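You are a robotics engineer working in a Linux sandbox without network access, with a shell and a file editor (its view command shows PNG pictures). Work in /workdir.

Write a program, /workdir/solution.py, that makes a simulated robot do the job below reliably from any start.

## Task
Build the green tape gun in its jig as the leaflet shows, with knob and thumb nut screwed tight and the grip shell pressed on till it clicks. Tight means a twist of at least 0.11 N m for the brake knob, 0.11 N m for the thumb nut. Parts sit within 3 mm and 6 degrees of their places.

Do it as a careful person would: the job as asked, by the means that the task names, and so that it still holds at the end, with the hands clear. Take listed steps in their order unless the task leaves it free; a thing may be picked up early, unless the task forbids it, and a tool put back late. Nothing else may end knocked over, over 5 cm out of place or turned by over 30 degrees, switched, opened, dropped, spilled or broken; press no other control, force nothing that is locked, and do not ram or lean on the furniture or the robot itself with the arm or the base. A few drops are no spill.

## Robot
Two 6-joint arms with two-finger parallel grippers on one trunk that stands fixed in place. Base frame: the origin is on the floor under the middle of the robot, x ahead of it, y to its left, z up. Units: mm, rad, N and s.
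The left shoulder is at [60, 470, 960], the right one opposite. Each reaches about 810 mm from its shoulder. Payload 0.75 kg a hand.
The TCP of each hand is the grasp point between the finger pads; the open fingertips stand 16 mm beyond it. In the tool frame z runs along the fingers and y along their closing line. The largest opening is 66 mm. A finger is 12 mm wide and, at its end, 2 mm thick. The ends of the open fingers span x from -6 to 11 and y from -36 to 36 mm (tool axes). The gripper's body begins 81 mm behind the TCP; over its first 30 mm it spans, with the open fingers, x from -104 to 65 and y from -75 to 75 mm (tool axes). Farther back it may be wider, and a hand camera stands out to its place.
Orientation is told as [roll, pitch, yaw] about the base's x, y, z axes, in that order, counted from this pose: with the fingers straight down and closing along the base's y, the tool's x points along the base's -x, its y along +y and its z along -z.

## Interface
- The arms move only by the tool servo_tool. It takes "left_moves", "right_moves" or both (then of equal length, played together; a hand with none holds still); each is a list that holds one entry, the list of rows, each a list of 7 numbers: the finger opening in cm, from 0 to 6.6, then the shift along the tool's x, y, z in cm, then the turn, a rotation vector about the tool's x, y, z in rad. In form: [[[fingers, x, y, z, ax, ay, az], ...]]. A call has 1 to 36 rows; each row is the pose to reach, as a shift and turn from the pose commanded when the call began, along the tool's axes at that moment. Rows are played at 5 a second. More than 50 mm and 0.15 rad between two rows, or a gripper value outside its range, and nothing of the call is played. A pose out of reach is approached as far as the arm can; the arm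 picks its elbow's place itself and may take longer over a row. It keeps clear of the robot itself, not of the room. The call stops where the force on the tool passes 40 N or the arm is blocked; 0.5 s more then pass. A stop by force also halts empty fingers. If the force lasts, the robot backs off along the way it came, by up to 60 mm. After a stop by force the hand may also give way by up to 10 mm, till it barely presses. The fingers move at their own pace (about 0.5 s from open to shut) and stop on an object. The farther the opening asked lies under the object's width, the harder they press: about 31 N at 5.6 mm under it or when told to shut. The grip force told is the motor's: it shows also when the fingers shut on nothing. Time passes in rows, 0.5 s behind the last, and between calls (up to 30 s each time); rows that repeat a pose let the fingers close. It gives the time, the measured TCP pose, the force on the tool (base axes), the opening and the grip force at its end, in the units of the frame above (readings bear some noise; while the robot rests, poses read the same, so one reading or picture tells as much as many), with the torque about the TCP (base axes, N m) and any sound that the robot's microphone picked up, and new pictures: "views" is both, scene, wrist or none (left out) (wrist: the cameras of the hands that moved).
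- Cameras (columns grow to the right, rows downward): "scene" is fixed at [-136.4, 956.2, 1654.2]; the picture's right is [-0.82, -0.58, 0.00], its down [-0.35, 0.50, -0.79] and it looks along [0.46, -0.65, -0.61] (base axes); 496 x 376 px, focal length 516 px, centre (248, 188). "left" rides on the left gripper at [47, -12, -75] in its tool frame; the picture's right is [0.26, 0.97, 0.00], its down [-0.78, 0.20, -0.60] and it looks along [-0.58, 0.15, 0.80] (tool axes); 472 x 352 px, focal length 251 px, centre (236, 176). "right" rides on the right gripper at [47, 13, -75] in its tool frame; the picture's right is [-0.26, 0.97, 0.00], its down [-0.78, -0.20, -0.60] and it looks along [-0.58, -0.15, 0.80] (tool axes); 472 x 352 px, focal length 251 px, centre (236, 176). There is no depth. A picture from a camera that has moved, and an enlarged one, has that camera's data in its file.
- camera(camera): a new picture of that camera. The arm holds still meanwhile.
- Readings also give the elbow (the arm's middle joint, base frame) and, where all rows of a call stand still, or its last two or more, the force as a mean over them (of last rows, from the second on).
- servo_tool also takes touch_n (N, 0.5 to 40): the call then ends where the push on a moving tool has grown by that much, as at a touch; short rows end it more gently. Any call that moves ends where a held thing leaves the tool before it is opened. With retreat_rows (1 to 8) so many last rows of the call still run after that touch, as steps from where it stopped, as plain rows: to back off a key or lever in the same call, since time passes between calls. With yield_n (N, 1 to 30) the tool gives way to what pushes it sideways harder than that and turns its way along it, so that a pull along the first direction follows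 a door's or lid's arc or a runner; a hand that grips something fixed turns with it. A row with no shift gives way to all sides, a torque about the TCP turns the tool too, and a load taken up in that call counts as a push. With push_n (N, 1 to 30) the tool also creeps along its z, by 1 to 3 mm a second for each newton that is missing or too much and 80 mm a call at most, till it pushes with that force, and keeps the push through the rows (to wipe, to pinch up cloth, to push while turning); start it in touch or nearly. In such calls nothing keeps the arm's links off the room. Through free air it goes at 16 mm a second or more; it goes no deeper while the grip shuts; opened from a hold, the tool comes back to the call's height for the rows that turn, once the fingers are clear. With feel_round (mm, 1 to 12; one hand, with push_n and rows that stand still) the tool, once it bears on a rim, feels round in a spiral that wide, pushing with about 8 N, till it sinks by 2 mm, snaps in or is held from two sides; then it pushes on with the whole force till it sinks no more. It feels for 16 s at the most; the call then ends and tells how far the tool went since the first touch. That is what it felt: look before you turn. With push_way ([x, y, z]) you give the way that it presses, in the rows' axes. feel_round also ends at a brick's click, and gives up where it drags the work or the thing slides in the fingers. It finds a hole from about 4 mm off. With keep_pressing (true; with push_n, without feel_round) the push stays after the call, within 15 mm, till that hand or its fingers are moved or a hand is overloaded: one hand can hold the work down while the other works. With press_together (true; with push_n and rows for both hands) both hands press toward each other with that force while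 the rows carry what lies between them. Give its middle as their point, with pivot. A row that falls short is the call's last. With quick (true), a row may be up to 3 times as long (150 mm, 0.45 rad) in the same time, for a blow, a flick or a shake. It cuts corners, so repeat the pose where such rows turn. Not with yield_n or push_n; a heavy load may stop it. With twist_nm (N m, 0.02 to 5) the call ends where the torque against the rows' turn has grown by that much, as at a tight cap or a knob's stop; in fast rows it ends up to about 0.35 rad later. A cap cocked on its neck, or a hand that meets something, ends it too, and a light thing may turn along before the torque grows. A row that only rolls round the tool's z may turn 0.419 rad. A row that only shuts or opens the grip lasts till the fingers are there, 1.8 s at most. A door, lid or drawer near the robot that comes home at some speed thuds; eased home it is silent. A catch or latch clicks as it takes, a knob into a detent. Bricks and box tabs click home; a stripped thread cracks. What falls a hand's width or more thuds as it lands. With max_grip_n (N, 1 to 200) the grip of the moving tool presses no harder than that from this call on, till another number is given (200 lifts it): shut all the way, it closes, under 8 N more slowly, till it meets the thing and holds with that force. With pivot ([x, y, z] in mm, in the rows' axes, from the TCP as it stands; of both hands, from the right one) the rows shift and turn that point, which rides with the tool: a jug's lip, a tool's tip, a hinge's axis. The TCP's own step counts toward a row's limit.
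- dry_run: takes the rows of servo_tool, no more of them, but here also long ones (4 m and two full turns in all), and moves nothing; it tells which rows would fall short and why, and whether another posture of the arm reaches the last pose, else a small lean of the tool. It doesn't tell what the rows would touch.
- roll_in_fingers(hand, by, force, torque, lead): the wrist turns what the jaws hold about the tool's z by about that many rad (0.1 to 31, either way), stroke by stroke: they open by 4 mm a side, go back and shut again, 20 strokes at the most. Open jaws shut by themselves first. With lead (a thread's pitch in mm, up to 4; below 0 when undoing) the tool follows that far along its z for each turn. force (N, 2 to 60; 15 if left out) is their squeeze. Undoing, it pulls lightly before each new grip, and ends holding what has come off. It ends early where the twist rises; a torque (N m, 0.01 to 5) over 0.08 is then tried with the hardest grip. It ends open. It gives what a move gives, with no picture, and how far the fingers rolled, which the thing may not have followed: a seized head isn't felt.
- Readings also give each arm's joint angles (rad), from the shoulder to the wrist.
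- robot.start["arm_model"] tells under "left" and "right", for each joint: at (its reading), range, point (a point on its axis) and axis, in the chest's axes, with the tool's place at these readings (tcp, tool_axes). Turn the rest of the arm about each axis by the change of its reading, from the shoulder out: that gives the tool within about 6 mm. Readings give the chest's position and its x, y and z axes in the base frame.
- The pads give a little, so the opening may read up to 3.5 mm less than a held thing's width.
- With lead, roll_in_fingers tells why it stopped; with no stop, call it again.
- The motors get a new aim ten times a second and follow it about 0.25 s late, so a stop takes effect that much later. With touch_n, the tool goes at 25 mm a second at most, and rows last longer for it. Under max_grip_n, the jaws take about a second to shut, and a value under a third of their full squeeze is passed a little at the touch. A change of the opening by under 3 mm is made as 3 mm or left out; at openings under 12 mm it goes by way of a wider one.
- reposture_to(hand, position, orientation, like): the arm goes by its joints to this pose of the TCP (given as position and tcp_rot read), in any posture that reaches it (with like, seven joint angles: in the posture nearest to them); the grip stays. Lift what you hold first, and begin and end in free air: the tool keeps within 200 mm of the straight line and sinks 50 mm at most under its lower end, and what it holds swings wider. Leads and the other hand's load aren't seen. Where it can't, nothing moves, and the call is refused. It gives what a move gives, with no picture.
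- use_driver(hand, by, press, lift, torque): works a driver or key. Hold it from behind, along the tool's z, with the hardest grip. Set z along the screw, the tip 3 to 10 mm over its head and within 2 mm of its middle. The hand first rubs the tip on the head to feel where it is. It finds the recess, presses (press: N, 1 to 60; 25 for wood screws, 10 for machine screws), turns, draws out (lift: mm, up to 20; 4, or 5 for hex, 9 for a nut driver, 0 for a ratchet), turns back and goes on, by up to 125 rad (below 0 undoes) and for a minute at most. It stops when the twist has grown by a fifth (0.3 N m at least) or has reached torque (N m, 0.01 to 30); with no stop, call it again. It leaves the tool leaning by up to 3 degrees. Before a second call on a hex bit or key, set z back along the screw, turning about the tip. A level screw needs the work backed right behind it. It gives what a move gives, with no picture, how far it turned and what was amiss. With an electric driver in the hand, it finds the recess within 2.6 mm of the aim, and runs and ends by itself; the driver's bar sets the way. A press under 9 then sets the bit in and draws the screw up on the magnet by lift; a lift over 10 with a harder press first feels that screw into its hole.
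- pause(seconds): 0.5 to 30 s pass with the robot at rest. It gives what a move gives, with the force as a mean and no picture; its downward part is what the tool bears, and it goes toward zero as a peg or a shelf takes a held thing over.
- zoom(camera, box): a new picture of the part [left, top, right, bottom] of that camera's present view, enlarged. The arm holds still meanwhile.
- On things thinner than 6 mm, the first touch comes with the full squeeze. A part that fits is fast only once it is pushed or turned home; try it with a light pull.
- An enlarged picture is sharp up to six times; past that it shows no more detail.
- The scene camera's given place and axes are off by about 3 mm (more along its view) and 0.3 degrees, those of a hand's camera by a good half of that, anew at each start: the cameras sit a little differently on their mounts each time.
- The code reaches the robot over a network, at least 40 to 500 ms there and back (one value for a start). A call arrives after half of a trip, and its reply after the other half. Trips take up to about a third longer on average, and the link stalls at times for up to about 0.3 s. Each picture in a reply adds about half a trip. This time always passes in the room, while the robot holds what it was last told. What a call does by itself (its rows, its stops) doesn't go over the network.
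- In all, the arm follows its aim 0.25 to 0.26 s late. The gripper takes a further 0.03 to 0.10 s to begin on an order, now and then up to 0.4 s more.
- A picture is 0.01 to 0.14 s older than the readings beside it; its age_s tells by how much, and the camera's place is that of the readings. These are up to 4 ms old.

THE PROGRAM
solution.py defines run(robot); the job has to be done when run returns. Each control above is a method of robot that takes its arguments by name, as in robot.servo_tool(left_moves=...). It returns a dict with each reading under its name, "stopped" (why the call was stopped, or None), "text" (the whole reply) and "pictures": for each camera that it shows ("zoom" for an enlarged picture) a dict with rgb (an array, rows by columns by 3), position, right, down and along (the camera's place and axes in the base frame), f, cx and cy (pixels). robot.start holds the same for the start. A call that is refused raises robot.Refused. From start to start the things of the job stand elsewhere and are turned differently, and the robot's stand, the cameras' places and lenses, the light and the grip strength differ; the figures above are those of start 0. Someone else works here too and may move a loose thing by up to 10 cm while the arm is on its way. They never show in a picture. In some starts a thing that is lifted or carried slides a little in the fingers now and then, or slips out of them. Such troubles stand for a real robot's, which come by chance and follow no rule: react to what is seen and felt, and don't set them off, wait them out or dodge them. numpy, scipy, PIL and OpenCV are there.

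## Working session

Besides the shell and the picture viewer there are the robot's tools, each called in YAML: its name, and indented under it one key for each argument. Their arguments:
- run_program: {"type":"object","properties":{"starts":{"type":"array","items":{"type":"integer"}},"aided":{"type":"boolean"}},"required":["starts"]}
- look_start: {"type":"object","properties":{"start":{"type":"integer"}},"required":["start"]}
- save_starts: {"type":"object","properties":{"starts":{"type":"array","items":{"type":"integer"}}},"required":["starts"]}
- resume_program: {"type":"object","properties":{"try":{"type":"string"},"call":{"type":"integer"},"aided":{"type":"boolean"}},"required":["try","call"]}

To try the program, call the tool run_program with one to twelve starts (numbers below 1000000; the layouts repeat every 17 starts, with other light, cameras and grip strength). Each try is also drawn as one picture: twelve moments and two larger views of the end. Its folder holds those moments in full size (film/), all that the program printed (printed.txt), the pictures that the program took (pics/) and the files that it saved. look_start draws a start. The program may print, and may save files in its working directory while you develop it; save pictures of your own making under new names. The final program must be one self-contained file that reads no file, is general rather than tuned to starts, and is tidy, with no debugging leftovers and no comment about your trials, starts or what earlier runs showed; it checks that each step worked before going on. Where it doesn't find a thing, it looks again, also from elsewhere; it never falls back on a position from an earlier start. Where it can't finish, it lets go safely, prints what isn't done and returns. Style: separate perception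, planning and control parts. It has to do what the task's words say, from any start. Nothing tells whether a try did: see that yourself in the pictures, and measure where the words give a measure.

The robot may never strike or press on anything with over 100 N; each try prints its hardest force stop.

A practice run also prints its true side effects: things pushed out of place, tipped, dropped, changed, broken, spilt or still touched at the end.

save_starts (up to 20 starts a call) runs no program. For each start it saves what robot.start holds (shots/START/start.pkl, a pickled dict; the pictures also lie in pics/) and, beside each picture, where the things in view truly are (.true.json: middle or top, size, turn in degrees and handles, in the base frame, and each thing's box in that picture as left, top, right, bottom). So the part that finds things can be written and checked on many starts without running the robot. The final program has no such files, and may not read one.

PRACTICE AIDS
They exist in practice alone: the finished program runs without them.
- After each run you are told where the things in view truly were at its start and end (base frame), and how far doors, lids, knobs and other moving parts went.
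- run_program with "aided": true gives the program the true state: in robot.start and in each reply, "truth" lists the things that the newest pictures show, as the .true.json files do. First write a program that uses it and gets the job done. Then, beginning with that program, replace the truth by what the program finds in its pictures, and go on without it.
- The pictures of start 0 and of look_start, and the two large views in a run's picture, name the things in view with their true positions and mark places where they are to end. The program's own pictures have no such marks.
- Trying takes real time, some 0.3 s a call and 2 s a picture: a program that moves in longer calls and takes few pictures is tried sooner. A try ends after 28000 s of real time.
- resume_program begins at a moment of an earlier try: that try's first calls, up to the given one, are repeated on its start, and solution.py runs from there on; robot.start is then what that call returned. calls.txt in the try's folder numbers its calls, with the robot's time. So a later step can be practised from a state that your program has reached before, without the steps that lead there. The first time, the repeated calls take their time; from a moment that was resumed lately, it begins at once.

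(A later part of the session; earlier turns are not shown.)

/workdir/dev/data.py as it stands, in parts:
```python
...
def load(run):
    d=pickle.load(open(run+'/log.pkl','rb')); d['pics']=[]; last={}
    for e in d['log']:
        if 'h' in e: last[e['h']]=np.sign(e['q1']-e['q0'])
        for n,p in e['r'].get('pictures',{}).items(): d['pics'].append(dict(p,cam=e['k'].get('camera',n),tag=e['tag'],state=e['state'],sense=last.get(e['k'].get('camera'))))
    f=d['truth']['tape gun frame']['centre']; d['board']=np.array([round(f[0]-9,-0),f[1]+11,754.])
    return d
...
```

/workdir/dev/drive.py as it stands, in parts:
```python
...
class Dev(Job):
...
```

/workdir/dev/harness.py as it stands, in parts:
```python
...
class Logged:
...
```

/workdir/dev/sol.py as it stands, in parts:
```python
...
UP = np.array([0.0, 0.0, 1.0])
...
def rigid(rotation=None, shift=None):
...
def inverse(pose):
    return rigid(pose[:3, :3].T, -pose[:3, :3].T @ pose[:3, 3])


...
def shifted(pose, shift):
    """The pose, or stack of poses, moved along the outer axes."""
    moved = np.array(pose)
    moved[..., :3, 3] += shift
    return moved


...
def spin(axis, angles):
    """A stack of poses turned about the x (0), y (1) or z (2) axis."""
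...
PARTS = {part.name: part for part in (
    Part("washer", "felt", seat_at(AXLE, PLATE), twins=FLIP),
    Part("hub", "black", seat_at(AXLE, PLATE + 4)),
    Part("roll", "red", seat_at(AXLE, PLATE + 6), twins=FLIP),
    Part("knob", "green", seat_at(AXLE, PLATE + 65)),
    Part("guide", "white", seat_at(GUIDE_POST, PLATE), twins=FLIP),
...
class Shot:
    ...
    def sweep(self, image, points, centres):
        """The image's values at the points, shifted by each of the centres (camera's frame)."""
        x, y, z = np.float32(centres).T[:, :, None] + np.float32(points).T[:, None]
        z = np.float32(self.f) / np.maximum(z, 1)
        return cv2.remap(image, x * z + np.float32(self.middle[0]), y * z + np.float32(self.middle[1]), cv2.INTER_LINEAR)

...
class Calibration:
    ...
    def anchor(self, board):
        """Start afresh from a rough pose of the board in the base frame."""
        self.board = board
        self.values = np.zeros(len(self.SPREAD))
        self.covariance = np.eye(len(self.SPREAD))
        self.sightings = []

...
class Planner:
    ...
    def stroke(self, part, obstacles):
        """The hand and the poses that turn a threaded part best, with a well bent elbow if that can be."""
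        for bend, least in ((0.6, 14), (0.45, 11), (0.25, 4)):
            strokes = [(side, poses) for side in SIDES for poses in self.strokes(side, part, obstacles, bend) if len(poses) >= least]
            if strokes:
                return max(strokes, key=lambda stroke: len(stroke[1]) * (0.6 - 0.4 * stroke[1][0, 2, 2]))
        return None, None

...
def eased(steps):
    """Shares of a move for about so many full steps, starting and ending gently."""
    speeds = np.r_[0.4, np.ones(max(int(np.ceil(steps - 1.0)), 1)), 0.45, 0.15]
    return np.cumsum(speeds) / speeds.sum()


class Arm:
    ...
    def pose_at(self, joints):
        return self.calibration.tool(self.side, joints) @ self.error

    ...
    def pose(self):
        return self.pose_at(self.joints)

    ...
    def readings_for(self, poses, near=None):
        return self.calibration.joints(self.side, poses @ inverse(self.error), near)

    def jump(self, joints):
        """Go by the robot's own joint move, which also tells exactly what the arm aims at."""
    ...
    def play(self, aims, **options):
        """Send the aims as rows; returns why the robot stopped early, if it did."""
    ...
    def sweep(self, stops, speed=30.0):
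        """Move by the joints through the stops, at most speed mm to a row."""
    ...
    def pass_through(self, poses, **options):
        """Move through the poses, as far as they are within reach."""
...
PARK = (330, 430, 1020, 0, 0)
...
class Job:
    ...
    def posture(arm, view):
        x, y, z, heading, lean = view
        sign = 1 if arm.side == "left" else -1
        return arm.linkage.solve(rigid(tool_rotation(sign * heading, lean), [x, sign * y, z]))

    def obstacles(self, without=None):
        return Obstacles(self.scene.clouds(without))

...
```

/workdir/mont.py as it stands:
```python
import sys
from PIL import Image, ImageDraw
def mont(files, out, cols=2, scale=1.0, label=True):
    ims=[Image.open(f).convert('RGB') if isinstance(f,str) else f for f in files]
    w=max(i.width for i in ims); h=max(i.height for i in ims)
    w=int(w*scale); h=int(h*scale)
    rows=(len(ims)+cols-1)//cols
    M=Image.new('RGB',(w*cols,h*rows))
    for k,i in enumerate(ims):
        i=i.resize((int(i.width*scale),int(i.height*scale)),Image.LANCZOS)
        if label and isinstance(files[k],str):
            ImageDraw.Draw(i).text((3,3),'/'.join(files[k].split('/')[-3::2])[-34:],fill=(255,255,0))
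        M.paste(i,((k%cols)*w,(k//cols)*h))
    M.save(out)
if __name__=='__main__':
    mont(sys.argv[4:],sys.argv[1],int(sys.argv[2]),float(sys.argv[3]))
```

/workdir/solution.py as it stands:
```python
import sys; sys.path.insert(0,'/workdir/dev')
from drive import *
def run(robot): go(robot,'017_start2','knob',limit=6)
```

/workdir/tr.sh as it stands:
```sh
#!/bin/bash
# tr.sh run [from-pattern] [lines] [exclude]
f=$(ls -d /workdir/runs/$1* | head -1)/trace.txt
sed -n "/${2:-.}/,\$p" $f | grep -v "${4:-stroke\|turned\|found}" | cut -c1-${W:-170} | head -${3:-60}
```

```bash
cd /workdir; ls runs/020_start2 | head -80; W=150 ./tr.sh 020 . 130 'found' 
```

```text
calls.txt
cp_guide.pkl
cp_knob.pkl
cp_rubber.pkl
cp_wiper.pkl
film
film.png
pics
printed.txt
solution.py
trace.txt
v016.pkl
v016a_lying_knob.jpg
v016b_lying_knob.jpg
v017.pkl
v017a_lying_knob.jpg
v017b_lying_knob.jpg
v018.pkl
v018a_held_knob.jpg
v018b_held_knob.jpg
v019.pkl
v019a_held_knob.jpg
v019b_held_knob.jpg
v020.pkl
v020a_held_knob.jpg
v020b_held_knob.jpg
v021.pkl
v021a_seated_knob.jpg
v021b_seated_knob.jpg
v022.pkl
v022a_seated_knob.jpg
v022b_seated_knob.jpg
v023.pkl
v023a_lying_guide.jpg
v023b_lying_guide.jpg
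v024.pkl
v024a_held_guide.jpg
v024b_held_guide.jpg
v025.pkl
v025a_held_guide.jpg
v025b_held_guide.jpg
v026.pkl
v026a_held_guide.jpg
v026b_held_guide.jpg
v027.pkl
v027a_held_guide.jpg
v027b_held_guide.jpg
v028.pkl
v028a_seated_guide.jpg
v028b_seated_guide.jpg
v029.pkl
v029a_lying_rubber.jpg
v029b_lying_rubber.jpg
v030.pkl
v030a_held_rubber.jpg
v030b_held_rubber.jpg
v031.pkl
v031a_held_rubber.jpg
v031b_held_rubber.jpg
v032.pkl
v032a_held_rubber.jpg
v032b_held_rubber.jpg
v033.pkl
v033a_seated_rubber.jpg
v033b_seated_rubber.jpg
v034.pkl
v034a_lying_wiper.jpg
v034b_lying_wiper.jpg
v035.pkl
v035a_lying_wiper.jpg
v035b_lying_wiper.jpg
v036.pkl
v036a_lying_wiper.jpg
v036b_lying_wiper.jpg
v037.pkl
v037a_held_wiper.jpg
v037b_held_wiper.jpg
v038.pkl
v038a_offered_wiper.jpg
v038b_offered_wiper.jpg
== checkpoint knob call 115 cpu 1
[118 248s] lying knob v16 sup 0.82 sc 8.7 [ 85.4 224.8   9.6] tilt 0 ([85, 225, 8], 0, -121) cam [0.7 0.1]
[121 257s] lying knob v17 sup 0.81 sc 8.8 [ 84.4 224.9   9.1] tilt 0 ([85, 225, 8], 0, -121) cam [0.5 0.1]
[123 262s] at grasp knob left [ 0.1  0.4 -0.1]
[125 264s] shut knob 28.9 29.5
[128 267s] held knob v18 sup 0.84 sc 7.1 [ 82.7 224.   47.3] tilt 0 ([83, 224, 46], 1, -121) cam [0.8 0.2] in [ 5.  -0.1 11.1] w 28.9
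[128 267s] move knob left seat
[132 274s] held knob v19 sup 0.84 sc 8.1 [45.  75.8 88.8] tilt 1 ([45, 75, 88], 1, -162) cam [0.4 0.1] in [ 5.2 -0.  11.2] w 28.9
[132 274s] line up knob [0.7 0.  2.2] 1.0
[136 284s] lower knob 0 [ 0.6 -0.4  3.1] [-1.6  1.4  5.7]
[139 285s] held knob v20 sup 0.83 sc 7.9 [45.4 76.1 83.1] tilt 1 ([46, 75, 82], 0, -162) cam [0.3 0.2] in [ 5.3 -0.1 11. ] w 28.9
[145 292s] seated knob v21 sup 0.82 sc 10.4 [45.2 76.3 83.5] tilt 0 ([46, 75, 82], 0, -162) cam [0.9 0.2]
[153 309s] stroke knob [-0.4  0.8 -1.1] False 0.0
[154 316s] turned knob 115.3 [-8.   4.5  1.1]
[159 328s] stroke knob [ 0.2  0.4 -3. ] False 115.3
[160 336s] turned knob 114.7 [-7.6  4.1  0.8]
[165 348s] stroke knob [ 0.2  0.6 -1.6] False 230.0
[166 356s] turned knob 115.0 [-9.2  6.1  0.9]
[171 368s] stroke knob [-0.   0.6 -3. ] False 345.0
[172 377s] turned knob 114.9 [-7.3  3.3  0.8]
[177 389s] stroke knob [-0.3  0.6 -3.5] False 459.9
[178 397s] turned knob 115.1 [-7.7  2.4  1.6]
[183 409s] stroke knob [-0.3  0.6 -1.3] False 575.0
[184 420s] turned knob 115.2 [-8.3  5.6  1.2]
[189 431s] stroke knob [-0.5  0.7 -1.5] False 690.2
[190 441s] turned knob 114.7 [-7.2  3.5  0.4]
[195 453s] stroke knob [ 0.3  1.  -0.4] False 804.9
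[196 462s] turned knob 115.2 [-5.9  3.1  1.1]
[201 474s] stroke knob [-0.3  1.3 -2.8] False 920.1
[202 483s] turned knob 114.8 [-7.2  3.7  1.4]
[207 495s] stroke knob [-0.9  0.8 -2.2] False 1034.9
[208 502s] turned knob 114.9 [-6.3  3.1  0.4]
[213 514s] stroke knob [0.9 1.3 0.1] False 1149.8
[214 522s] turned knob 115.0 [-7.   3.  -0.5]
[219 534s] stroke knob [-0.1  0.8 -0.9] False 1264.8
[220 542s] turned knob 114.8 [-7.9  3.2  1. ]
[225 554s] stroke knob [-0.1  1.2 -2.2] False 1379.7
[226 561s] turned knob 115.0 [-7.9  2.9  0.8]
[231 573s] stroke knob [ 0.1  0.8 -0.5] False 1494.7
[232 579s] turned knob 114.8 [-6.7  3.1  1.1]
[237 591s] stroke knob [ 0.2  1.1 -2.2] False 1609.5
[238 599s] turned knob 114.8 [-6.7  3.  -1. ]
[243 611s] stroke knob [-0.7  0.7 -2.8] False 1724.3
[244 619s] turned knob 114.9 [-7.8  4.2  0.4]
[249 631s] stroke knob [ 0.2  0.9 -2.1] False 1839.2
[250 640s] turned knob 115.2 [-7.4  3.3  0.5]
[255 652s] stroke knob [-0.2  1.2 -1.3] False 1954.3
[256 660s] turned knob 115.0 [-7.   2.6  0.4]
[261 672s] stroke knob [-0.   1.  -0.4] False 2069.4
[262 681s] turned knob 91.5 [1.  1.5 5.1] stopped in row 23 (left hand): the torque grew by the amount asked; th
[268 692s] stroke knob [ 0.3  1.  -1.4] True 2160.9
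[270 708s] turned knob 113.6 [-7.7  2.9  0.2]
[275 720s] stroke knob [0.7 1.  0. ] False 2274.4
[276 730s] turned knob 114.3 [-6.8  2.6  0. ]
[281 742s] stroke knob [ 1.2  1.1 -0.3] True 2388.7
[282 749s] turned knob 47.4 [-0.6  0.5 -0.6] stopped in row 18 (left hand): the torque grew by the amount asked; th
[288 758s] stroke knob [0.9 1.  0.2] True 2436.1
[290 772s] turned knob 114.1 [-7.7  3.   1.2]
[295 783s] stroke knob [ 0.9  0.8 -0.4] True 2550.1
[297 799s] turned knob 113.7 [-7.7  2.5  0.5]
[302 810s] stroke knob [2.1 2.  0.6] True 2663.8
[304 825s] turned knob 113.7 [-7.9  3.3  1.6]
[309 836s] stroke knob [ 1.4  1.4 -0.1] True 2777.5
[310 840s] turned knob 14.1 [-0.5  1.6  0.1] stopped in row 7 (left hand): the torque grew by the amount asked; the
[316 848s] stroke knob [ 0.   0.9 -1.9] True 2791.6
[317 849s] turned knob 1.4 [-4.3  5.6  0.4] stopped in row 3 (left hand): the torque grew by the amount asked; the
[324 861s] seated knob v22 sup 0.81 sc 9.5 [44.5 76.8 77.2] tilt 0 ([46, 75, 76], 0, -176) cam [1.  0.2]
== checkpoint guide call 324 cpu 13
[328 879s] lying guide v23 sup 0.75 sc 5.4 [ -62.1 -192.2   25.3] tilt 1 ([-63, -192, 26], 0, -17) cam [0.8 0.4]
[331 886s] at grasp guide right [1.5 0.6 1.3]
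[333 889s] shut guide 13.1 14
[336 891s] held guide v24 sup 0.76 sc 3.4 [ -60.5 -194.3   64.2] tilt 1 ([-62, -193, 66], 1, -17) cam [0.9 0.3] in [ 8.9 -0.2 22.4] w 13.0
[336 891s] move guide right seat
[340 901s] held guide v25 sup 0.80 sc 3.0 [-21.1  -8.3  90.7] tilt 2 ([-19, -7, 88], 2, 59) cam [0.6 0.4] in [12.   0.2 19.7] w 12.9
[340 901s] line up guide [3.9 2.5 1.6] 1.6
[345 909s] held guide v26 sup 0.78 sc 2.6 [-17.6  -6.2  91.5] tilt 1 ([-15, -4, 88], 3, 59) cam [1.1 0.5] in [12.3  0.2 18.8] w 12.9
[345 909s] line up guide [0.9 0.3 0.8] 0.6
[349 918s] lower guide 0 [0.8 1.3 3.7] [-0.9 -0.8  6.6]
[351 921s] lower guide 3 [-1.4 -0.7 -0.9] [0.3 0.7 3.3]
[354 922s] held guide v27 sup 0.81 sc 3.1 [-17.3  -5.7  82.7] tilt 3 ([-15, -5, 80], 6, 59) cam [1.1 0.4] in [12.4  0.2 19.4] w 12.9
[355 926s] lower guide 0 [-1.1 -1.  -2.8] [ 4.4  5.3 -1.6]
[356 928s] lower guide 0 [-1.2 -0.9  0.4] [-2.9 -3.2  5.3]
[357 930s] lower guide 0 [-0.4 -0.4  7.7] [-7.4 -8.9 11.8]
[359 932s] lower guide 3 [-1.  -1.   6.8] [0.6 0.9 4.9]
[360 934s] lower guide 6 [-4.  -3.8 -0.9] [5.  5.1 2.5]
[362 937s] lower guide 0 [-2.7 -1.2 -0.1] [-9.4 -8.9  5.1]
[363 939s] lower guide 0 [-2.4 -1.1  0.8] [-7.5 -8.7  5.8]
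[364 941s] lower guide 0 [-2.3 -0.9  2.1] [-12.8 -12.8  12.7]
[370 948s] seated guide v28 sup 0.79 sc 4.1 [-17.1  -5.5  30.2] tilt 1 ([-17, -5, 29], 0, 58) cam [0.6 0.2]
== checkpoint rubber call 370 cpu 25
[373 958s] lying rubber v29 sup 0.77 sc 10.3 [ -17.3 -164.1   25. ] tilt 0 ([-19, -164, 26], 0, -117) cam [0.9 0.2]
[375 962s] at grasp rubber right [ 0.8 -0.6  1.6]
[377 965s] shut rubber 29.2 30
[380 968s] held rubber v30 sup 0.76 sc 7.6 [ -18.5 -164.1   63.8] tilt 2 ([-19, -164, 64], 2, -117) cam [0.2 0.2] in [ 9.3 -0.4 19.9] w 29.2
[380 968s] move rubber right seat
[384 979s] held rubber v31 sup 0.82 sc 8.4 [-32.5  26.  102.5] tilt 1 ([-33, 25, 102], 1, -14) cam [2.  0.1] in [ 9.1 -0.4 20.5] w 29.2
[384 979s] line up rubber [0.1 0.  2.7] 0.7
[388 988s] lower rubber 0 [0.3 0.2 1.1] [ 0.2 -0.2  1.2]
[390 988s] held rubber v32 sup 0.80 sc 8.1 [-32.2  26.2  96.8] tilt 0 ([-33, 25, 97], 0, -14) cam [1.5 0.2] in [ 9.2 -0.4 20.4] w 29.2
[391 992s] lower rubber 0 [-0.2 -0.1 -0.4] [-6.3 -5.6  0.6]
[392 993s] lower rubber 0 [0.4 0.6 1.1] [0.1 0.6 1.3]
[393 995s] lower rubber 0 [0.2 1.  1.2] [1.6 1.1 1.1]
[394 997s] lower rubber 0 [0.1 1.1 1.9] [0.3 0.2 1.9]
[395 999s] lower rubber 0 [0.1 1.1 1.5] [-0.4  0.9  1.9]
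[396 1001s] lower rubber 0 [-0.3  0.3  1.4] [-0.4  1.1  1.5]
[397 1003s] lower rubber 0 [-0.3  0.2  0.3] [-1.5 -2.3  1.3]
[398 1004s] lower rubber 0 [-0.4  0.1  0.2] [-1.4 -0.8  1.3]
[404 1011s] seated rubber v33 sup 0.75 sc 7.1 [-31.9  25.9  28.5] tilt 0 ([-33, 25, 29], 0, -14) cam [1.2 0.1]
== checkpoint wiper call 404 cpu 31
[407 1020s] lying wiper v34 sup 0.86 sc 8.6 [  26.9 -387.8   -6.2] tilt 90 ([27, -386, -9], 90, -5) cam [2.6 0.3]
[409 1025s] at grasp wiper right [-3.6 -1.7 -2.2]
[411 1028s] shut wiper 0.0 13.8
!! wiper: the fingers missed it
[416 1038s] lying wiper v35 sup 0.79 sc 10.1 [  39.  -387.5   -6.7] tilt 91 ([39, -388, -9], 90, -4) cam [2.4 0.9]
[419 1044s] lying wiper v36 sup 0.85 sc 9.5 [  39.2 -387.5   -6.9] tilt 91 ([39, -388, -9], 90, -4) cam [1.7 0.8]
[421 1049s] at grasp wiper right [ 0.7 -0.3  0.9]
[423 1052s] shut wiper 51.3 51.5
[426 1054s] held wiper v37 sup 0.76 sc 8.4 [  41.2 -387.7   30.6] tilt 91 ([40, -388, 31], 90, -4) cam [1.1 0.5] in [20.1  0.3 19.3] w 51.3
[426 1054s] move wiper right hand over
[432 1072s] offered wiper v38 sup 0.85 sc 4.5 [-40.3  23.1 180.1] tilt 69 ([-41, 22, 179], 111, -68) cam [2.  0.2] in [20.1  0.3 19.3] w 51.3
[437 1084s] at grasp wiper left [ 7.5  6.5 -1.8]
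[439 1086s] shut wiper 14.8 13.8
[443 1096s] held wiper v39 sup 0.67 sc 2.8 [-39.2  20.1 182.1] tilt 68 ([-39, 2, 189], 113, -73) cam [2.5 0.4] in [22.8 -1.9  2.1] w 14.8
[443 1096s] move wiper left seat
[447 1111s] held wiper v40 sup 0.75 sc 3.0 [-55.1  70.1  93. ] tilt 179 ([-51, 62, 85], 2, -64) cam [0.8 0.5] in [23.2 -1.5  2.5] w 13.3
[447 1111s] line up wiper [-2.2  3.9 -1.1] 1.6
[452 1120s] held wiper v41 sup 0.75 sc 3.9 [-57.   74.   92.2] tilt 179 ([-52, 66, 85], 0, -63) cam [0.6 0.3] in [23.8 -1.6  3. ] w 13.3
[452 1120s] line up wiper [-0.2 -1.2  0.5] 1.4
[454 1124s] lower wiper 0 [ 1.4 -2.7  8.6] [ 2.6 -2.3 12.6]
[456 1127s] lower wiper 3 [ 1.2 -2.5  8.3] [0.1 0.4 8.4]
```

View /workdir/start0/pics/000_scene.png

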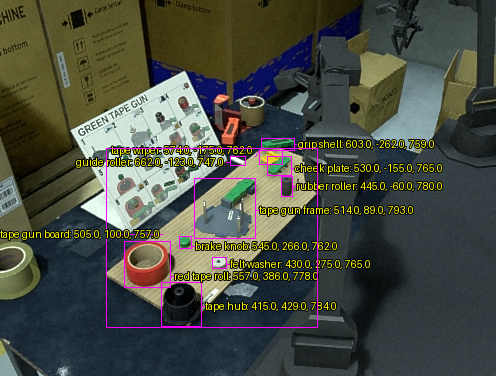

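```bash
cd /workdir; cat dev/harness.py; grep -c . runs/020_start2/calls.txt; sed -n 260,272p runs/020_start2/calls.txt | cut -c1-200; grep '^   <' runs/020*/trace.txt | cut -c1-200 | head -20; W=170 ./tr.sh 020 '456 1127' 30; cat runs/020_start2/printed.txt | cut -c1-300
```

```text
"""development wrapper: counts calls, keeps the truth, logs sounds and stops"""
class Logged:
    def __init__(s,robot):
        s._r=robot; s.start=robot.start; s.Refused=robot.Refused; s.log=[]; s.truth={}; s.last=robot.start; s._note(robot.start)
    def _note(s,r):
        for t in r.get('truth',[]) or []: s.truth[t['name']]=t
    def __getattr__(s,name):
        f=getattr(s._r,name)
        def g(**k):
            s.log.append(None); r=f(**k); s._note(r)
            if 'left_position' in r:
                s.last=r; odd=[l[:160] for l in r['text'].split('\n') if not l.startswith(('left_','right_','chest','clock')) and 'torque grew' not in l and 'joints allow' not in l and l.strip()]
                if odd: print(f'   <{len(s.log)} {name}>',*odd,file=open('trace.txt','a'),flush=True)
            return r
        return g
484
260 670.6 s servo_tool
261 672.5 s servo_tool
262 681.0 s servo_tool
263 682.3 s servo_tool
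264 683.4 s reposture_to
265 688.6 s servo_tool
266 690.2 s servo_tool
267 691.2 s servo_tool
268 692.5 s servo_tool
269 706.4 s servo_tool
270 708.5 s servo_tool
271 709.5 s servo_tool
272 715.6 s servo_tool
   <461 servo_tool> the left tool went since the first touch: [0.0, 0.3, -6.3]
[456 1127s] lower wiper 3 [ 1.2 -2.5  8.3] [0.1 0.4 8.4]
[457 1129s] lower wiper 6 [ 1.1 -1.7  7.7] [ 1.  -1.1 11.9]
[458 1131s] lower wiper 9 [-0.5  1.2  1.6] [ 0.3 -0.5  9.5]
[460 1132s] held wiper v42 sup 0.78 sc 3.4 [-54.2  70.4  84.6] tilt 175 ([-52, 66, 85], 3, -64) cam [0.3 0.2] in [19.5 -0.6  7.1] w 13.4
   <461 servo_tool> the left tool went since the first touch: [0.0, 0.3, -6.3]
[463 1152s] held wiper v43 sup 0.81 sc 3.4 [-49.3  66.   79.9] tilt 177 ([-50, 65, 79], 2, -65) cam [0.3 0.2] in [10.5 -0.1  5.7] w 13.4
!! wiper: it did not go onto its post
[465 1156s] move wiper left seat
[468 1160s] held wiper v44 sup 0.83 sc 4.1 [-58.8  73.6  88.9] tilt 179 ([-60, 73, 88], 1, -62) cam [0.3 0.2] in [10.5  0.   6.5] w 13.4
[468 1160s] line up wiper [0.8 0.  3.2] 1.1
[470 1164s] lower wiper 0 [ 0.2 -0.7 -0.3] [-2.9  1.9  1.9]
[471 1164s] held wiper v45 sup 0.78 sc 3.4 [-58.   72.7  82.1] tilt 178 ([-58, 72, 81], 1, -63) cam [0.4 0.2] in [10.6 -0.4  6. ] w 13.4
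[472 1167s] lower wiper 0 [ 1.5 -2.8  2. ] [-2.2 -0.1  2.3]
[473 1169s] lower wiper 0 [ 2.2 -2.9  6.8] [-6.4  4.9  9.2]
[475 1172s] lower wiper 3 [ 1.9 -2.1  5.2] [-0.3  1.3  8.2]
[476 1174s] lower wiper 6 [-0.7  1.4 -5.5] [ 2.8 -3.6  2.1]
[478 1176s] lower wiper 0 [-0.8  1.2 -1.3] [-1.7  1.3  3. ]
[479 1178s] lower wiper 0 [-0.4  0.5 -1.4] [-3.2  3.7  2.8]
[480 1180s] lower wiper 0 [ 0.3 -0.3 -0.9] [-4.4  4.6  2.8]
[481 1182s] lower wiper 0 [ 0.  -0.7 -0.1] [-3.5  3.1  3.5]
!! LEFT ['wiper', 'cheek', 'nut', 'shell'] calls 484 cpu 45
wiper: the fingers missed it
wiper: it did not go onto its post
LEFT ['wiper', 'cheek', 'nut', 'shell'] calls 484 cpu 45
```

```bash
cd /workdir; python3 mont.py /tmp/m.png 3 1 runs/020_start2/v034b* runs/020_start2/v037b* runs/020_start2/v038b* runs/020_start2/v039a* runs/020_start2/v040a* runs/020_start2/v041a*; ls runs/020_start2/v039* runs/020_start2/v04*
```

```text
runs/020_start2/v039.pkl
runs/020_start2/v039a_held_wiper.jpg
runs/020_start2/v040.pkl
runs/020_start2/v040a_held_wiper.jpg
runs/020_start2/v041.pkl
runs/020_start2/v041a_held_wiper.jpg
runs/020_start2/v042.pkl
runs/020_start2/v042a_held_wiper.jpg
runs/020_start2/v043.pkl
runs/020_start2/v043a_held_wiper.jpg
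runs/020_start2/v043b_held_wiper.jpg
runs/020_start2/v044.pkl
runs/020_start2/v044a_held_wiper.jpg
runs/020_start2/v045.pkl
runs/020_start2/v045a_held_wiper.jpg
```

View /tmp/m.png

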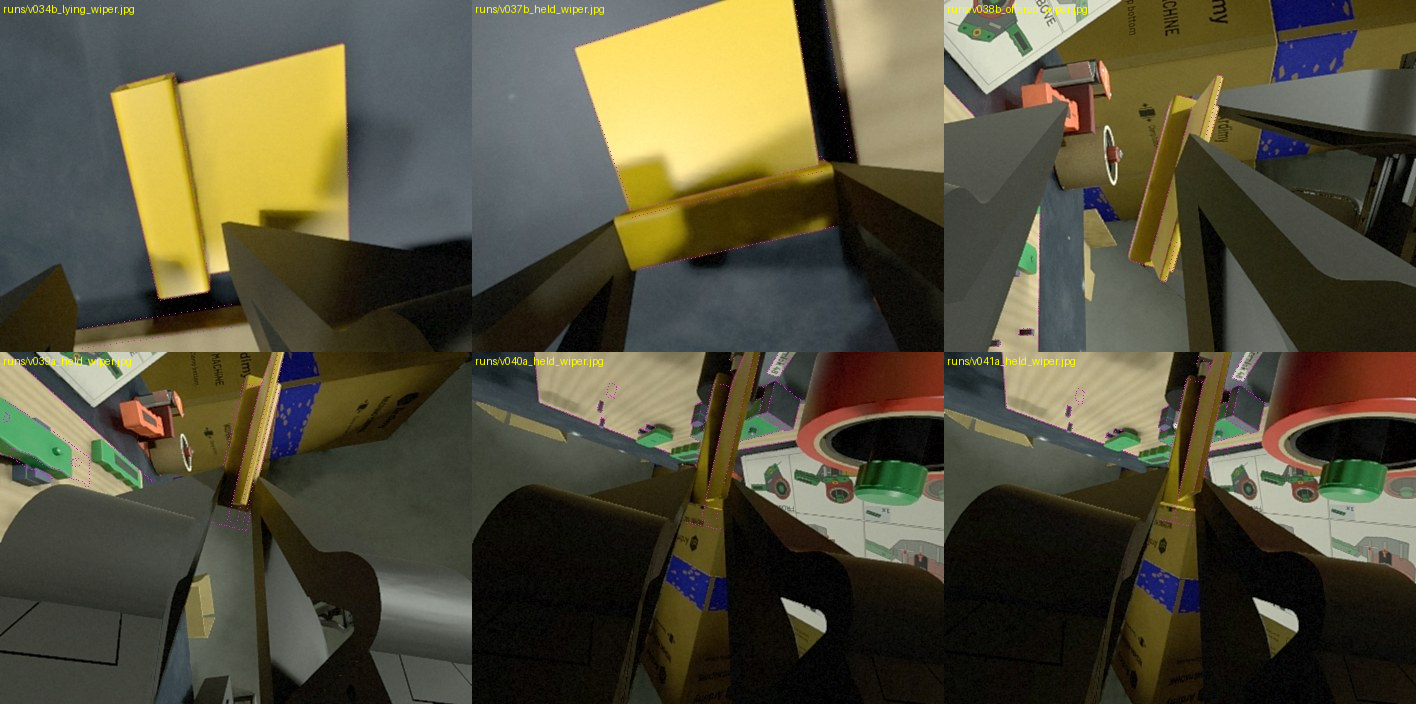

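```bash
cd /workdir; for d in runs/0*; do echo "$d $(stat -c %y $d/solution.py | cut -c12-19) $(ls -tr $d | head -1 | xargs -I{} stat -c %y $d/{} | cut -c12-19) $(stat -c %y $d/calls.txt | cut -c12-19) $(tail -1 $d/calls.txt)"; done; df -h /workdir | tail -1; python3 - <<'E'
import pickle,glob,numpy as np
for s in range(0,17):
    try: d=pickle.load(open(f'/workdir/shots/{s}/start.pkl','rb'))
    except Exception as e: print(s,e); continue
    p=d['pictures']['scene']; print(s,np.round(p['position']),round(p['f']),end=' | ')
E
sed -n 300,313p src/30_fit.py; sed -n 1,22p src/35_search.py; cat dev/data.py dev/p2.py dev/p4.py
```

```text
runs/002_start0 00:03:19 00:00:00 00:00:00 8 1.9 s zoom
runs/003_start0 00:05:59 00:00:00 00:00:00 78 76.4 s pause
runs/004_start1 00:08:42 00:00:00 00:00:00 187 163.0 s reposture_to
runs/004_start8 00:08:42 00:00:00 00:00:00 219 221.1 s reposture_to
runs/005_start1 00:14:16 00:00:00 00:00:00 54 62.4 s reposture_to
runs/006_start9 00:19:53 00:00:00 00:00:00 16 18.8 s servo_tool
runs/007_start9 00:20:30 00:00:00 00:00:00 212 284.6 s camera
runs/008_start17 00:28:58 00:00:00 00:00:00 43 67.7 s servo_tool
runs/008_start18 00:28:58 00:00:00 00:00:00 43 62.5 s servo_tool
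runs/008_start19 00:28:57 00:00:00 00:00:00 43 69.4 s servo_tool
runs/009_start20 00:30:15 00:00:00 00:00:00 43 89.5 s servo_tool
runs/009_start21 00:30:32 00:00:00 00:00:00 43 64.7 s servo_tool
runs/009_start22 00:30:14 00:00:00 00:00:00 43 60.4 s servo_tool
runs/009_start23 00:30:33 00:00:00 00:00:00 43 74.9 s servo_tool
runs/009_start24 00:30:30 00:00:00 00:00:00 43 78.0 s servo_tool
runs/009_start26 00:30:17 00:00:00 00:00:00 43 68.2 s servo_tool
runs/009_start27 00:30:16 00:00:00 00:00:00 43 70.0 s servo_tool
runs/009_start29 00:30:00 00:00:00 00:00:00 43 75.8 s servo_tool
runs/009_start31 00:30:01 00:00:00 00:00:00 43 58.9 s servo_tool
runs/009_start32 00:30:01 00:00:00 00:00:00 43 65.2 s servo_tool
runs/009_start33 00:30:01 00:00:00 00:00:00 43 61.2 s servo_tool
runs/010_start2 00:58:56 00:00:00 00:00:00 70 127.5 s servo_tool
runs/011_start2 01:12:18 00:00:00 00:00:00 88 205.2 s zoom
runs/012_start2 01:17:10 00:00:00 00:00:00 146 306.5 s servo_tool
runs/013_start2 01:21:21 00:00:00 00:00:00 287 723.9 s servo_tool
runs/014_start2 01:47:20 00:00:00 00:00:00 165 348.9 s servo_tool
runs/015_start2 01:48:41 00:00:00 00:00:00 173 357.5 s servo_tool
runs/016_start2 01:50:06 00:00:00 00:00:00 335 808.6 s reposture_to
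runs/017_start2 02:07:36 00:00:00 00:00:00 184 344.1 s servo_tool
runs/018_start2 02:19:45 00:00:00 00:00:00 337 646.4 s zoom
runs/019_start2 02:30:05 00:00:00 00:00:00 154 317.4 s servo_tool
runs/020_start2 02:32:52 00:00:00 00:00:00 484 1186.7 s servo_tool
/dev/vda        252G  2.4G   79G   3% /
0 [-136.  956. 1654.] 516 | 1 [ 247. -746. 1466.] 428 | 2 [  26. -950. 1669.] 516 | 3 [-294. -854. 2165.] 516 | 4 [ 226. -755. 1429.] 426 | 5 [ 303.  732. 1520.] 351 | 6 [ -62. -807. 1721.] 516 | 7 [ 137. 1020. 1530.] 516 | 8 [  80. -486. 1583.] 456 | 9 [ 323.  686. 1376.] 466 | 10 [ 132.  749. 1366.] 516 | 11 [   66. -1003.  1520.] 516 | 12 [ 282.  485. 1689.] 405 | 13 [ 294.  693. 1514.] 409 | 14 [ 264. -472. 1701.] 412 | 15 [ 290. -619. 1539.] 402 | 16 [ -19. -766. 1803.] 516 |         steps = np.arange(-span, span + 0.01, step)
        turns = Rotation.from_rotvec(grid(steps, steps, steps[::2]) @ axes, degrees=True).as_matrix()
        turns = turns.astype(np.float32)
        normals = shot.edge_normals(points, tangents)[1]
        pixels = shot.project(points.astype(np.float32) @ turns.transpose(0, 2, 1))
        turn = turns[(shot.sample(shot.edge_field(blur), pixels) * normals).sum((1, 2)).argmax()]
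        points, tangents = points @ turn.T, tangents @ turn.T
        shot.camera.pose = shot.camera.pose @ rigid(rotation(-rotation_vector(turn)))


def support_of(traces):
    """The share of the traced edge points that found an edge; zero if there are hardly any."""
    support = np.concatenate([trace.support for trace in traces])
    return support.mean() if len(support) > 8 else 0.0
# ======================================================================
# Perception: finding the board and the parts
# ======================================================================

TABLE_TOP = -BOARD[2]
PLAN_STEP = 4.0
PLAN_X, PLAN_Y = np.arange(-300, 400, PLAN_STEP), np.arange(-600, 600, PLAN_STEP)
ALIKE = [("green",), ("red",), ("yellow", "brass", "paper"), ("black", "rubber"), ("white", "felt", "paper", "card")]


def thinned(indices, count):
    return indices[np.linspace(0, len(indices) - 1, min(count, len(indices))).astype(int)]


def plan_view(shot, image, z, xs=PLAN_X, ys=PLAN_Y):
    """The image laid out on a level plane; what the shot does not see is zero."""
    view = inverse(shot.camera.pose)
    rows, columns = apply(view, grid(xs, [0], [z])), np.outer(ys, view[:3, 1])
    ahead = rows[:, 2:] + columns[:, 2] > 20
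    values = shot.sweep(image, columns, rows)
    values[~ahead] = 0
    return values
from sol import *
import pickle,glob,time,sys
from PIL import Image
sys.path.insert(0,'/workdir')
from mont import mont
np.set_printoptions(precision=1,suppress=True,linewidth=200)
NAMES={'washer':'felt washer','hub':'tape hub','roll':'red tape roll','knob':'brake knob','guide':'guide roller','rubber':'rubber roller','wiper':'tape wiper','cheek':'cheek plate','nut':'thumb nut','shell':'grip shell'}
RUNS=sorted(glob.glob('/workdir/runs/00[89]*'))
def reading(L,st,h): return L.solve(rigid(Rotation.from_euler('xyz',st[h+'_tcp_rot']).as_matrix()@TOOL_DOWN,st[h+'_position']))
def load(run):
    d=pickle.load(open(run+'/log.pkl','rb')); d['pics']=[]; last={}
    for e in d['log']:
        if 'h' in e: last[e['h']]=np.sign(e['q1']-e['q0'])
        for n,p in e['r'].get('pictures',{}).items(): d['pics'].append(dict(p,cam=e['k'].get('camera',n),tag=e['tag'],state=e['state'],sense=last.get(e['k'].get('camera'))))
    f=d['truth']['tape gun frame']['centre']; d['board']=np.array([round(f[0]-9,-0),f[1]+11,754.])
    return d
def overlay(shot,bodies,others=(),scale=1,g=.8):
    im=cv2.resize((255*(np.clip(np.exp(shot.log)-18,0,255)/255)**g).astype('uint8'),None,fx=scale,fy=scale,interpolation=cv2.INTER_CUBIC)
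    for b in bodies:
        ids=visible_edges(shot,b,list(bodies)+list(others),spacing=3,limit=3000)[0]
        for p in shot.project(apply(shot.relative(b),b.mesh.points[ids])):
            x,y=np.round((p+.5)*scale-.5).astype(int); w=2 if scale>1.5 else 1; im[y:y+w,x:x+w]=(255,0,255)
    return Image.fromarray(im)

def pose_error(part,a,b):
    out=[]
    for t in part.twins:
        c=b@t; d=np.linalg.norm(apply(a,part.mesh.centre)-apply(c,part.mesh.centre))
        out.append((angle_between(a[:3,2],c[:3,2]) if part.round else gap(a,c)[1],d))
    return min(out)[::-1]
def shots(P):
    S=[]
    for p in P:
        s=Shot(p,Placed(p['pose'])); s.cover([x.moved(inverse(p['mount'])) for x in finger_solids(p['state'][p['cam']+'_grip_width'])]); S.append(s)
    for h in SIDES:
        w=np.median([t for t in (s.wood_tint() for s,p in zip(S,P) if p['cam']==h) if t is not None],0)
        for s,p in zip(S,P):
            if p['cam']==h: s.wood=w
    return S
from data import *
Lb=pickle.load(open('labels.pkl','rb')); W=pickle.load(open('worlds.pkl','rb'))
def world(lay,n):
    run=[r for r in W if int(r.split('start')[1])%17==lay][0]; lp,lc,cl,board,st=W[run]
    C=Calibration(st); C.anchor(rigid(None,board)); Pl=Planner(C)
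    leaf=apply(lp,Mesh([Solid(lc[:6].reshape(2,3,3),'paper',False)]).cloud); names=list(PARTS)
    bodies={m:PARTS[m].seat if names.index(m)<names.index(n) else Lb[run][m] for m in PARTS}
    cl_=[BOARD_MESH.cloud[BOARD_MESH.cloud[:,2]>1],FRAME_MESH.cloud,leaf]+[apply(bodies[m],PARTS[m].mesh.cloud) for m in PARTS if m!=n]
    return Pl,bodies[n],Obstacles(cl_+[apply(bodies[n],PARTS[n].mesh.cloud)]),Obstacles(cl_),board
if __name__=='__main__':
  for lay,n in((0,'guide'),(0,'wiper'),(10,'wiper'),(1,'shell'),(5,'shell'),(7,'shell'),(14,'shell'),(4,'shell'),(10,'shell'),(4,'knob')):
    Pl,pose,o,so,board=world(lay,n); part=PARTS[n]; G=GRASPS[n]
    P=(equivalents(part,pose)@np.array([g.pose for g in G])[:,None]).reshape(-1,4,4); ok=np.isfinite(Pl.strain('right',P))&(P[:,2,2]<-.3)
    c=apply(pose,part.mesh.centre); print(lay,n,'centre',c,'dist',np.linalg.norm((c+board)[:2]-[60,-470]).round(),'radial',np.degrees(np.arctan2(c[1]+board[1]+470,c[0]+board[0]-60)).round(),'x',pose[:3,0],'z',pose[:3,2],'IK ok',ok.sum(), 'lift ok',np.isfinite(Pl.strain('right',shifted(P[ok],UP*45))).sum())
    w=np.repeat([g.width for g in G],len(P)//len(G))[ok]
    if ok.any(): print('    best clearance',np.sort([o.clearance(p[None],hand_cloud(int(min(66,x+10))))[0] for p,x in zip(P[ok],w)])[::-1][:5], 'seat',[round(min(s.cost for s in Pl.seatings(h,part,G,so)),1) for h in SIDES])
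from p2 import *
import sys
lays=[int(a) for a in sys.argv[1].split(',')] if len(sys.argv)>1 and sys.argv[1]!='all' else sorted({int(r.split('start')[1])%17 for r in W})
names=sys.argv[2].split(',') if len(sys.argv)>2 else list(PARTS)
for lay in lays:
    out=[]
    for n in names:
        t=time.process_time(); Pl,pose,o,so,board=world(lay,n); part=PARTS[n]; steps=[]
        for _ in range(3):
            pick=Pl.route(part,pose,o,so,lambda p:0)
            if pick is None: steps.append('NOPICK'); break
            sk=min(gap(e@pick.grasp.pose,pick.pose)[1] for e in equivalents(part,pose))
            steps.append(pick.side[0].upper()+('*' if pick.grasp.cost>=1 and not any(pick.grasp is g for g in GRASPS[n]) else '')+(f'~{sk:.0f}' if sk>2 else '')); side,g=pick.side,pick.grasp
            for _ in range(3):
                mv=Pl.next_move(side,part,g,so)
                if mv is None: steps.append('STUCK'); break
                steps.append({'seat':'s','hand over':'h','set down':'d'}[mv[0]])
                if mv[0]!='hand over': break
                side,g=mv[1].taking.side,mv[1].taking.grasp
            if mv is None or mv[0]!='set down':
                if mv and mv[0]=='seat': steps.append(f'{Pl.calibration.joints(side,mv[1].pose)[2]-.2:.1f}')
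                break
            pose=mv[1].pose@inverse(g.pose); o=Obstacles([so.tree.data,apply(pose,part.mesh.cloud)])
        out.append(f"{n[:3]}:{''.join(steps)}({time.process_time()-t:.0f})")
    print(lay,' '.join(out),flush=True)
```

```bash
cd /workdir; sed -i "s/ and 'joints allow' not in l//" dev/harness.py; cat solution.py; cat > solution.py <<'E'
import sys; sys.path.insert(0,'/workdir/dev')
from drive import *
def run(robot):
    job=Dev(Logged(robot)); r=job.robot
    job.calibration.anchor(rigid(None,[505,0,754]))
    part=PARTS['knob']; side,poses=job.planner.stroke(part,job.obstacles()); arm=job.arms[side]; poses=shifted(poses,UP*50)
    print(side,len(poses))
    arm.jump(job.posture(arm,PARK)); arm.sweep([arm.goal,arm.readings_for(poses[0])])
    J=arm.readings_for(poses); print(np.round(J[::4],2).tolist())
    def t(name,f):
        c=r.last['clock']; n=len(r.log); s=f(); print(name,round(r.last['clock']-c,1),len(r.log)-n,s and s[:50],np.round(arm.pose[:3,3]-arm.pose_at(arm.goal)[:3,3],1))
    axis=shifted(part.seat,UP*50); n=5*(len(poses)-1)
    def fwd(step,**k): return arm.pass_through(axis@spin(2,-np.radians(eased(n/step)*n))@inverse(axis)@poses[0],**k)
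    def back(step,**k): return arm.pass_through(axis@spin(2,np.radians(eased(n/step)*n))@inverse(axis)@poses[-1],**k)
    t('fwd6',lambda:fwd(6)); t('back7',lambda:back(7.2))
    t('fwd6 twist',lambda:fwd(6,twist_nm=0.3)); t('back4',lambda:back(4))
    t('fwd3 twist',lambda:fwd(3.5,twist_nm=0.3)); t('back7',lambda:back(7.2))
    arm.subdivided=lambda a:np.array(a)
    t('fwd8.4',lambda:fwd(8.4)); t('back12 quick',lambda:back(12,quick=True))
    t('fwd16 quick',lambda:fwd(16,quick=True)); t('back22 quick',lambda:back(22,quick=True))
    arm.opening=40; t('open',lambda:arm.play([arm.aim]))
    arm.opening=28; t('shut',lambda:arm.play([arm.aim]))
    t('still',lambda:arm.play([arm.aim]))
E
```

```text
import sys; sys.path.insert(0,'/workdir/dev')
from drive import *
def run(robot): go(robot,'017_start2','knob',limit=6)
```

run_program:
  starts: [2]

```text
start 2: the program ran to its end; ended at 64 s after 16 calls; force stops 0; side effects: none; picture: runs/021_start2/film.png
truly, at the start (base frame, mm): felt washer middle [430.0, 175.0, 765.0], turned -90.0 degrees; tape hub middle [337.0, 214.0, 778.0], turned 95.0 degrees; red tape roll middle [587.0, 321.0, 778.0], turned 81.0 degrees; rubber roller middle [487.0, -164.0, 780.0], turned -117.0 degrees; guide roller middle [442.0, -192.0, 780.0], turned -17.0 degrees; tape wiper middle [533.0, -386.0, 745.0], turned -5.0 degrees; cheek plate middle [530.0, -255.0, 765.0], turned -90.0 degrees; brake knob middle [590.0, 225.0, 762.0], turned -121.0 degrees; thumb nut middle [399.0, 14.0, 760.0], turned 11.0 degrees; grip shell middle [600.0, -255.0, 761.0], turned -90.0 degrees; tape gun board middle [505.0, 0.0, 757.0], turned -90.0 degrees; tape gun frame middle [514.0, -11.0, 793.0], turned -90.0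 degrees
truly, at the end (base frame, mm): felt washer middle [430.0, 175.0, 765.0], turned -90.0 degrees; tape hub middle [337.0, 214.0, 778.0], turned 95.0 degrees; red tape roll middle [587.0, 321.0, 778.0], turned 81.0 degrees; rubber roller middle [487.0, -164.0, 780.0], turned -117.0 degrees; guide roller middle [442.0, -192.0, 780.0], turned -17.0 degrees; tape wiper middle [533.0, -386.0, 745.0], turned -5.0 degrees; cheek plate middle [530.0, -255.0, 765.0], turned -90.0 degrees; brake knob middle [590.0, 225.0, 762.0], turned -121.0 degrees; thumb nut middle [399.0, 14.0, 760.0], turned 11.0 degrees; grip shell middle [600.0, -255.0, 761.0], turned -90.0 degrees; tape gun frame middle [514.0, -11.0, 793.0], turned -90.0 degrees; tape gun board middle [505.0, 0.0, 757.0], turned -90.0 degrees; tape gun leaflet middle [768.0, -9.0, 873.0], turned -87.0 degrees
left 25
[[0.88, 0.93, 0.8, -0.7, 1.23, 1.41], [0.83, 0.75, 1.15, -0.68, 0.86, 1.19], [0.76, 0.65, 1.32, -0.5, 0.57, 0.76], [0.67, 0.62, 1.38, 0.04, 0.45, -0.06], [0.58, 0.66, 1.31, 0.54, 0.6, -0.82], [0.51, 0.76, 1.12, 0.69, 0.9, -1.22], [0.47, 0.96, 0.74, 0.7, 1.28, -1.42]]
fwd6 6.2 1 None [1.1 0.8 0.6]
back7 5.9 1 None [-0.3 -0.4 -0.1]
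fwd6 twist 6.4 1 None [0.3 0.8 0.5]
back4 7.3 1 None [ 0.5 -0.   0.5]
fwd3 twist 9.0 2 None [ 0.3 -0.5  0.5]
back7 5.9 1 None [ 0.5  0.2 -0. ]
fwd8.4 4.3 1 None [ 0.4  0.8 -0.3]
back12 quick 3.2 1 None [-0.4 -0.1  0.3]
fwd16 quick 2.8 1 None [ 0.7  0.8 -0.8]
back22 quick 2.6 1 None [-0.9  0.1 -0.3]
open 1.3 1 None [-0.4 -0.4  0.2]
shut 1.2 1 None [-0.7 -0.6  0.9]
still 1.1 1 None [-0.7 -0.7  0.9]
```

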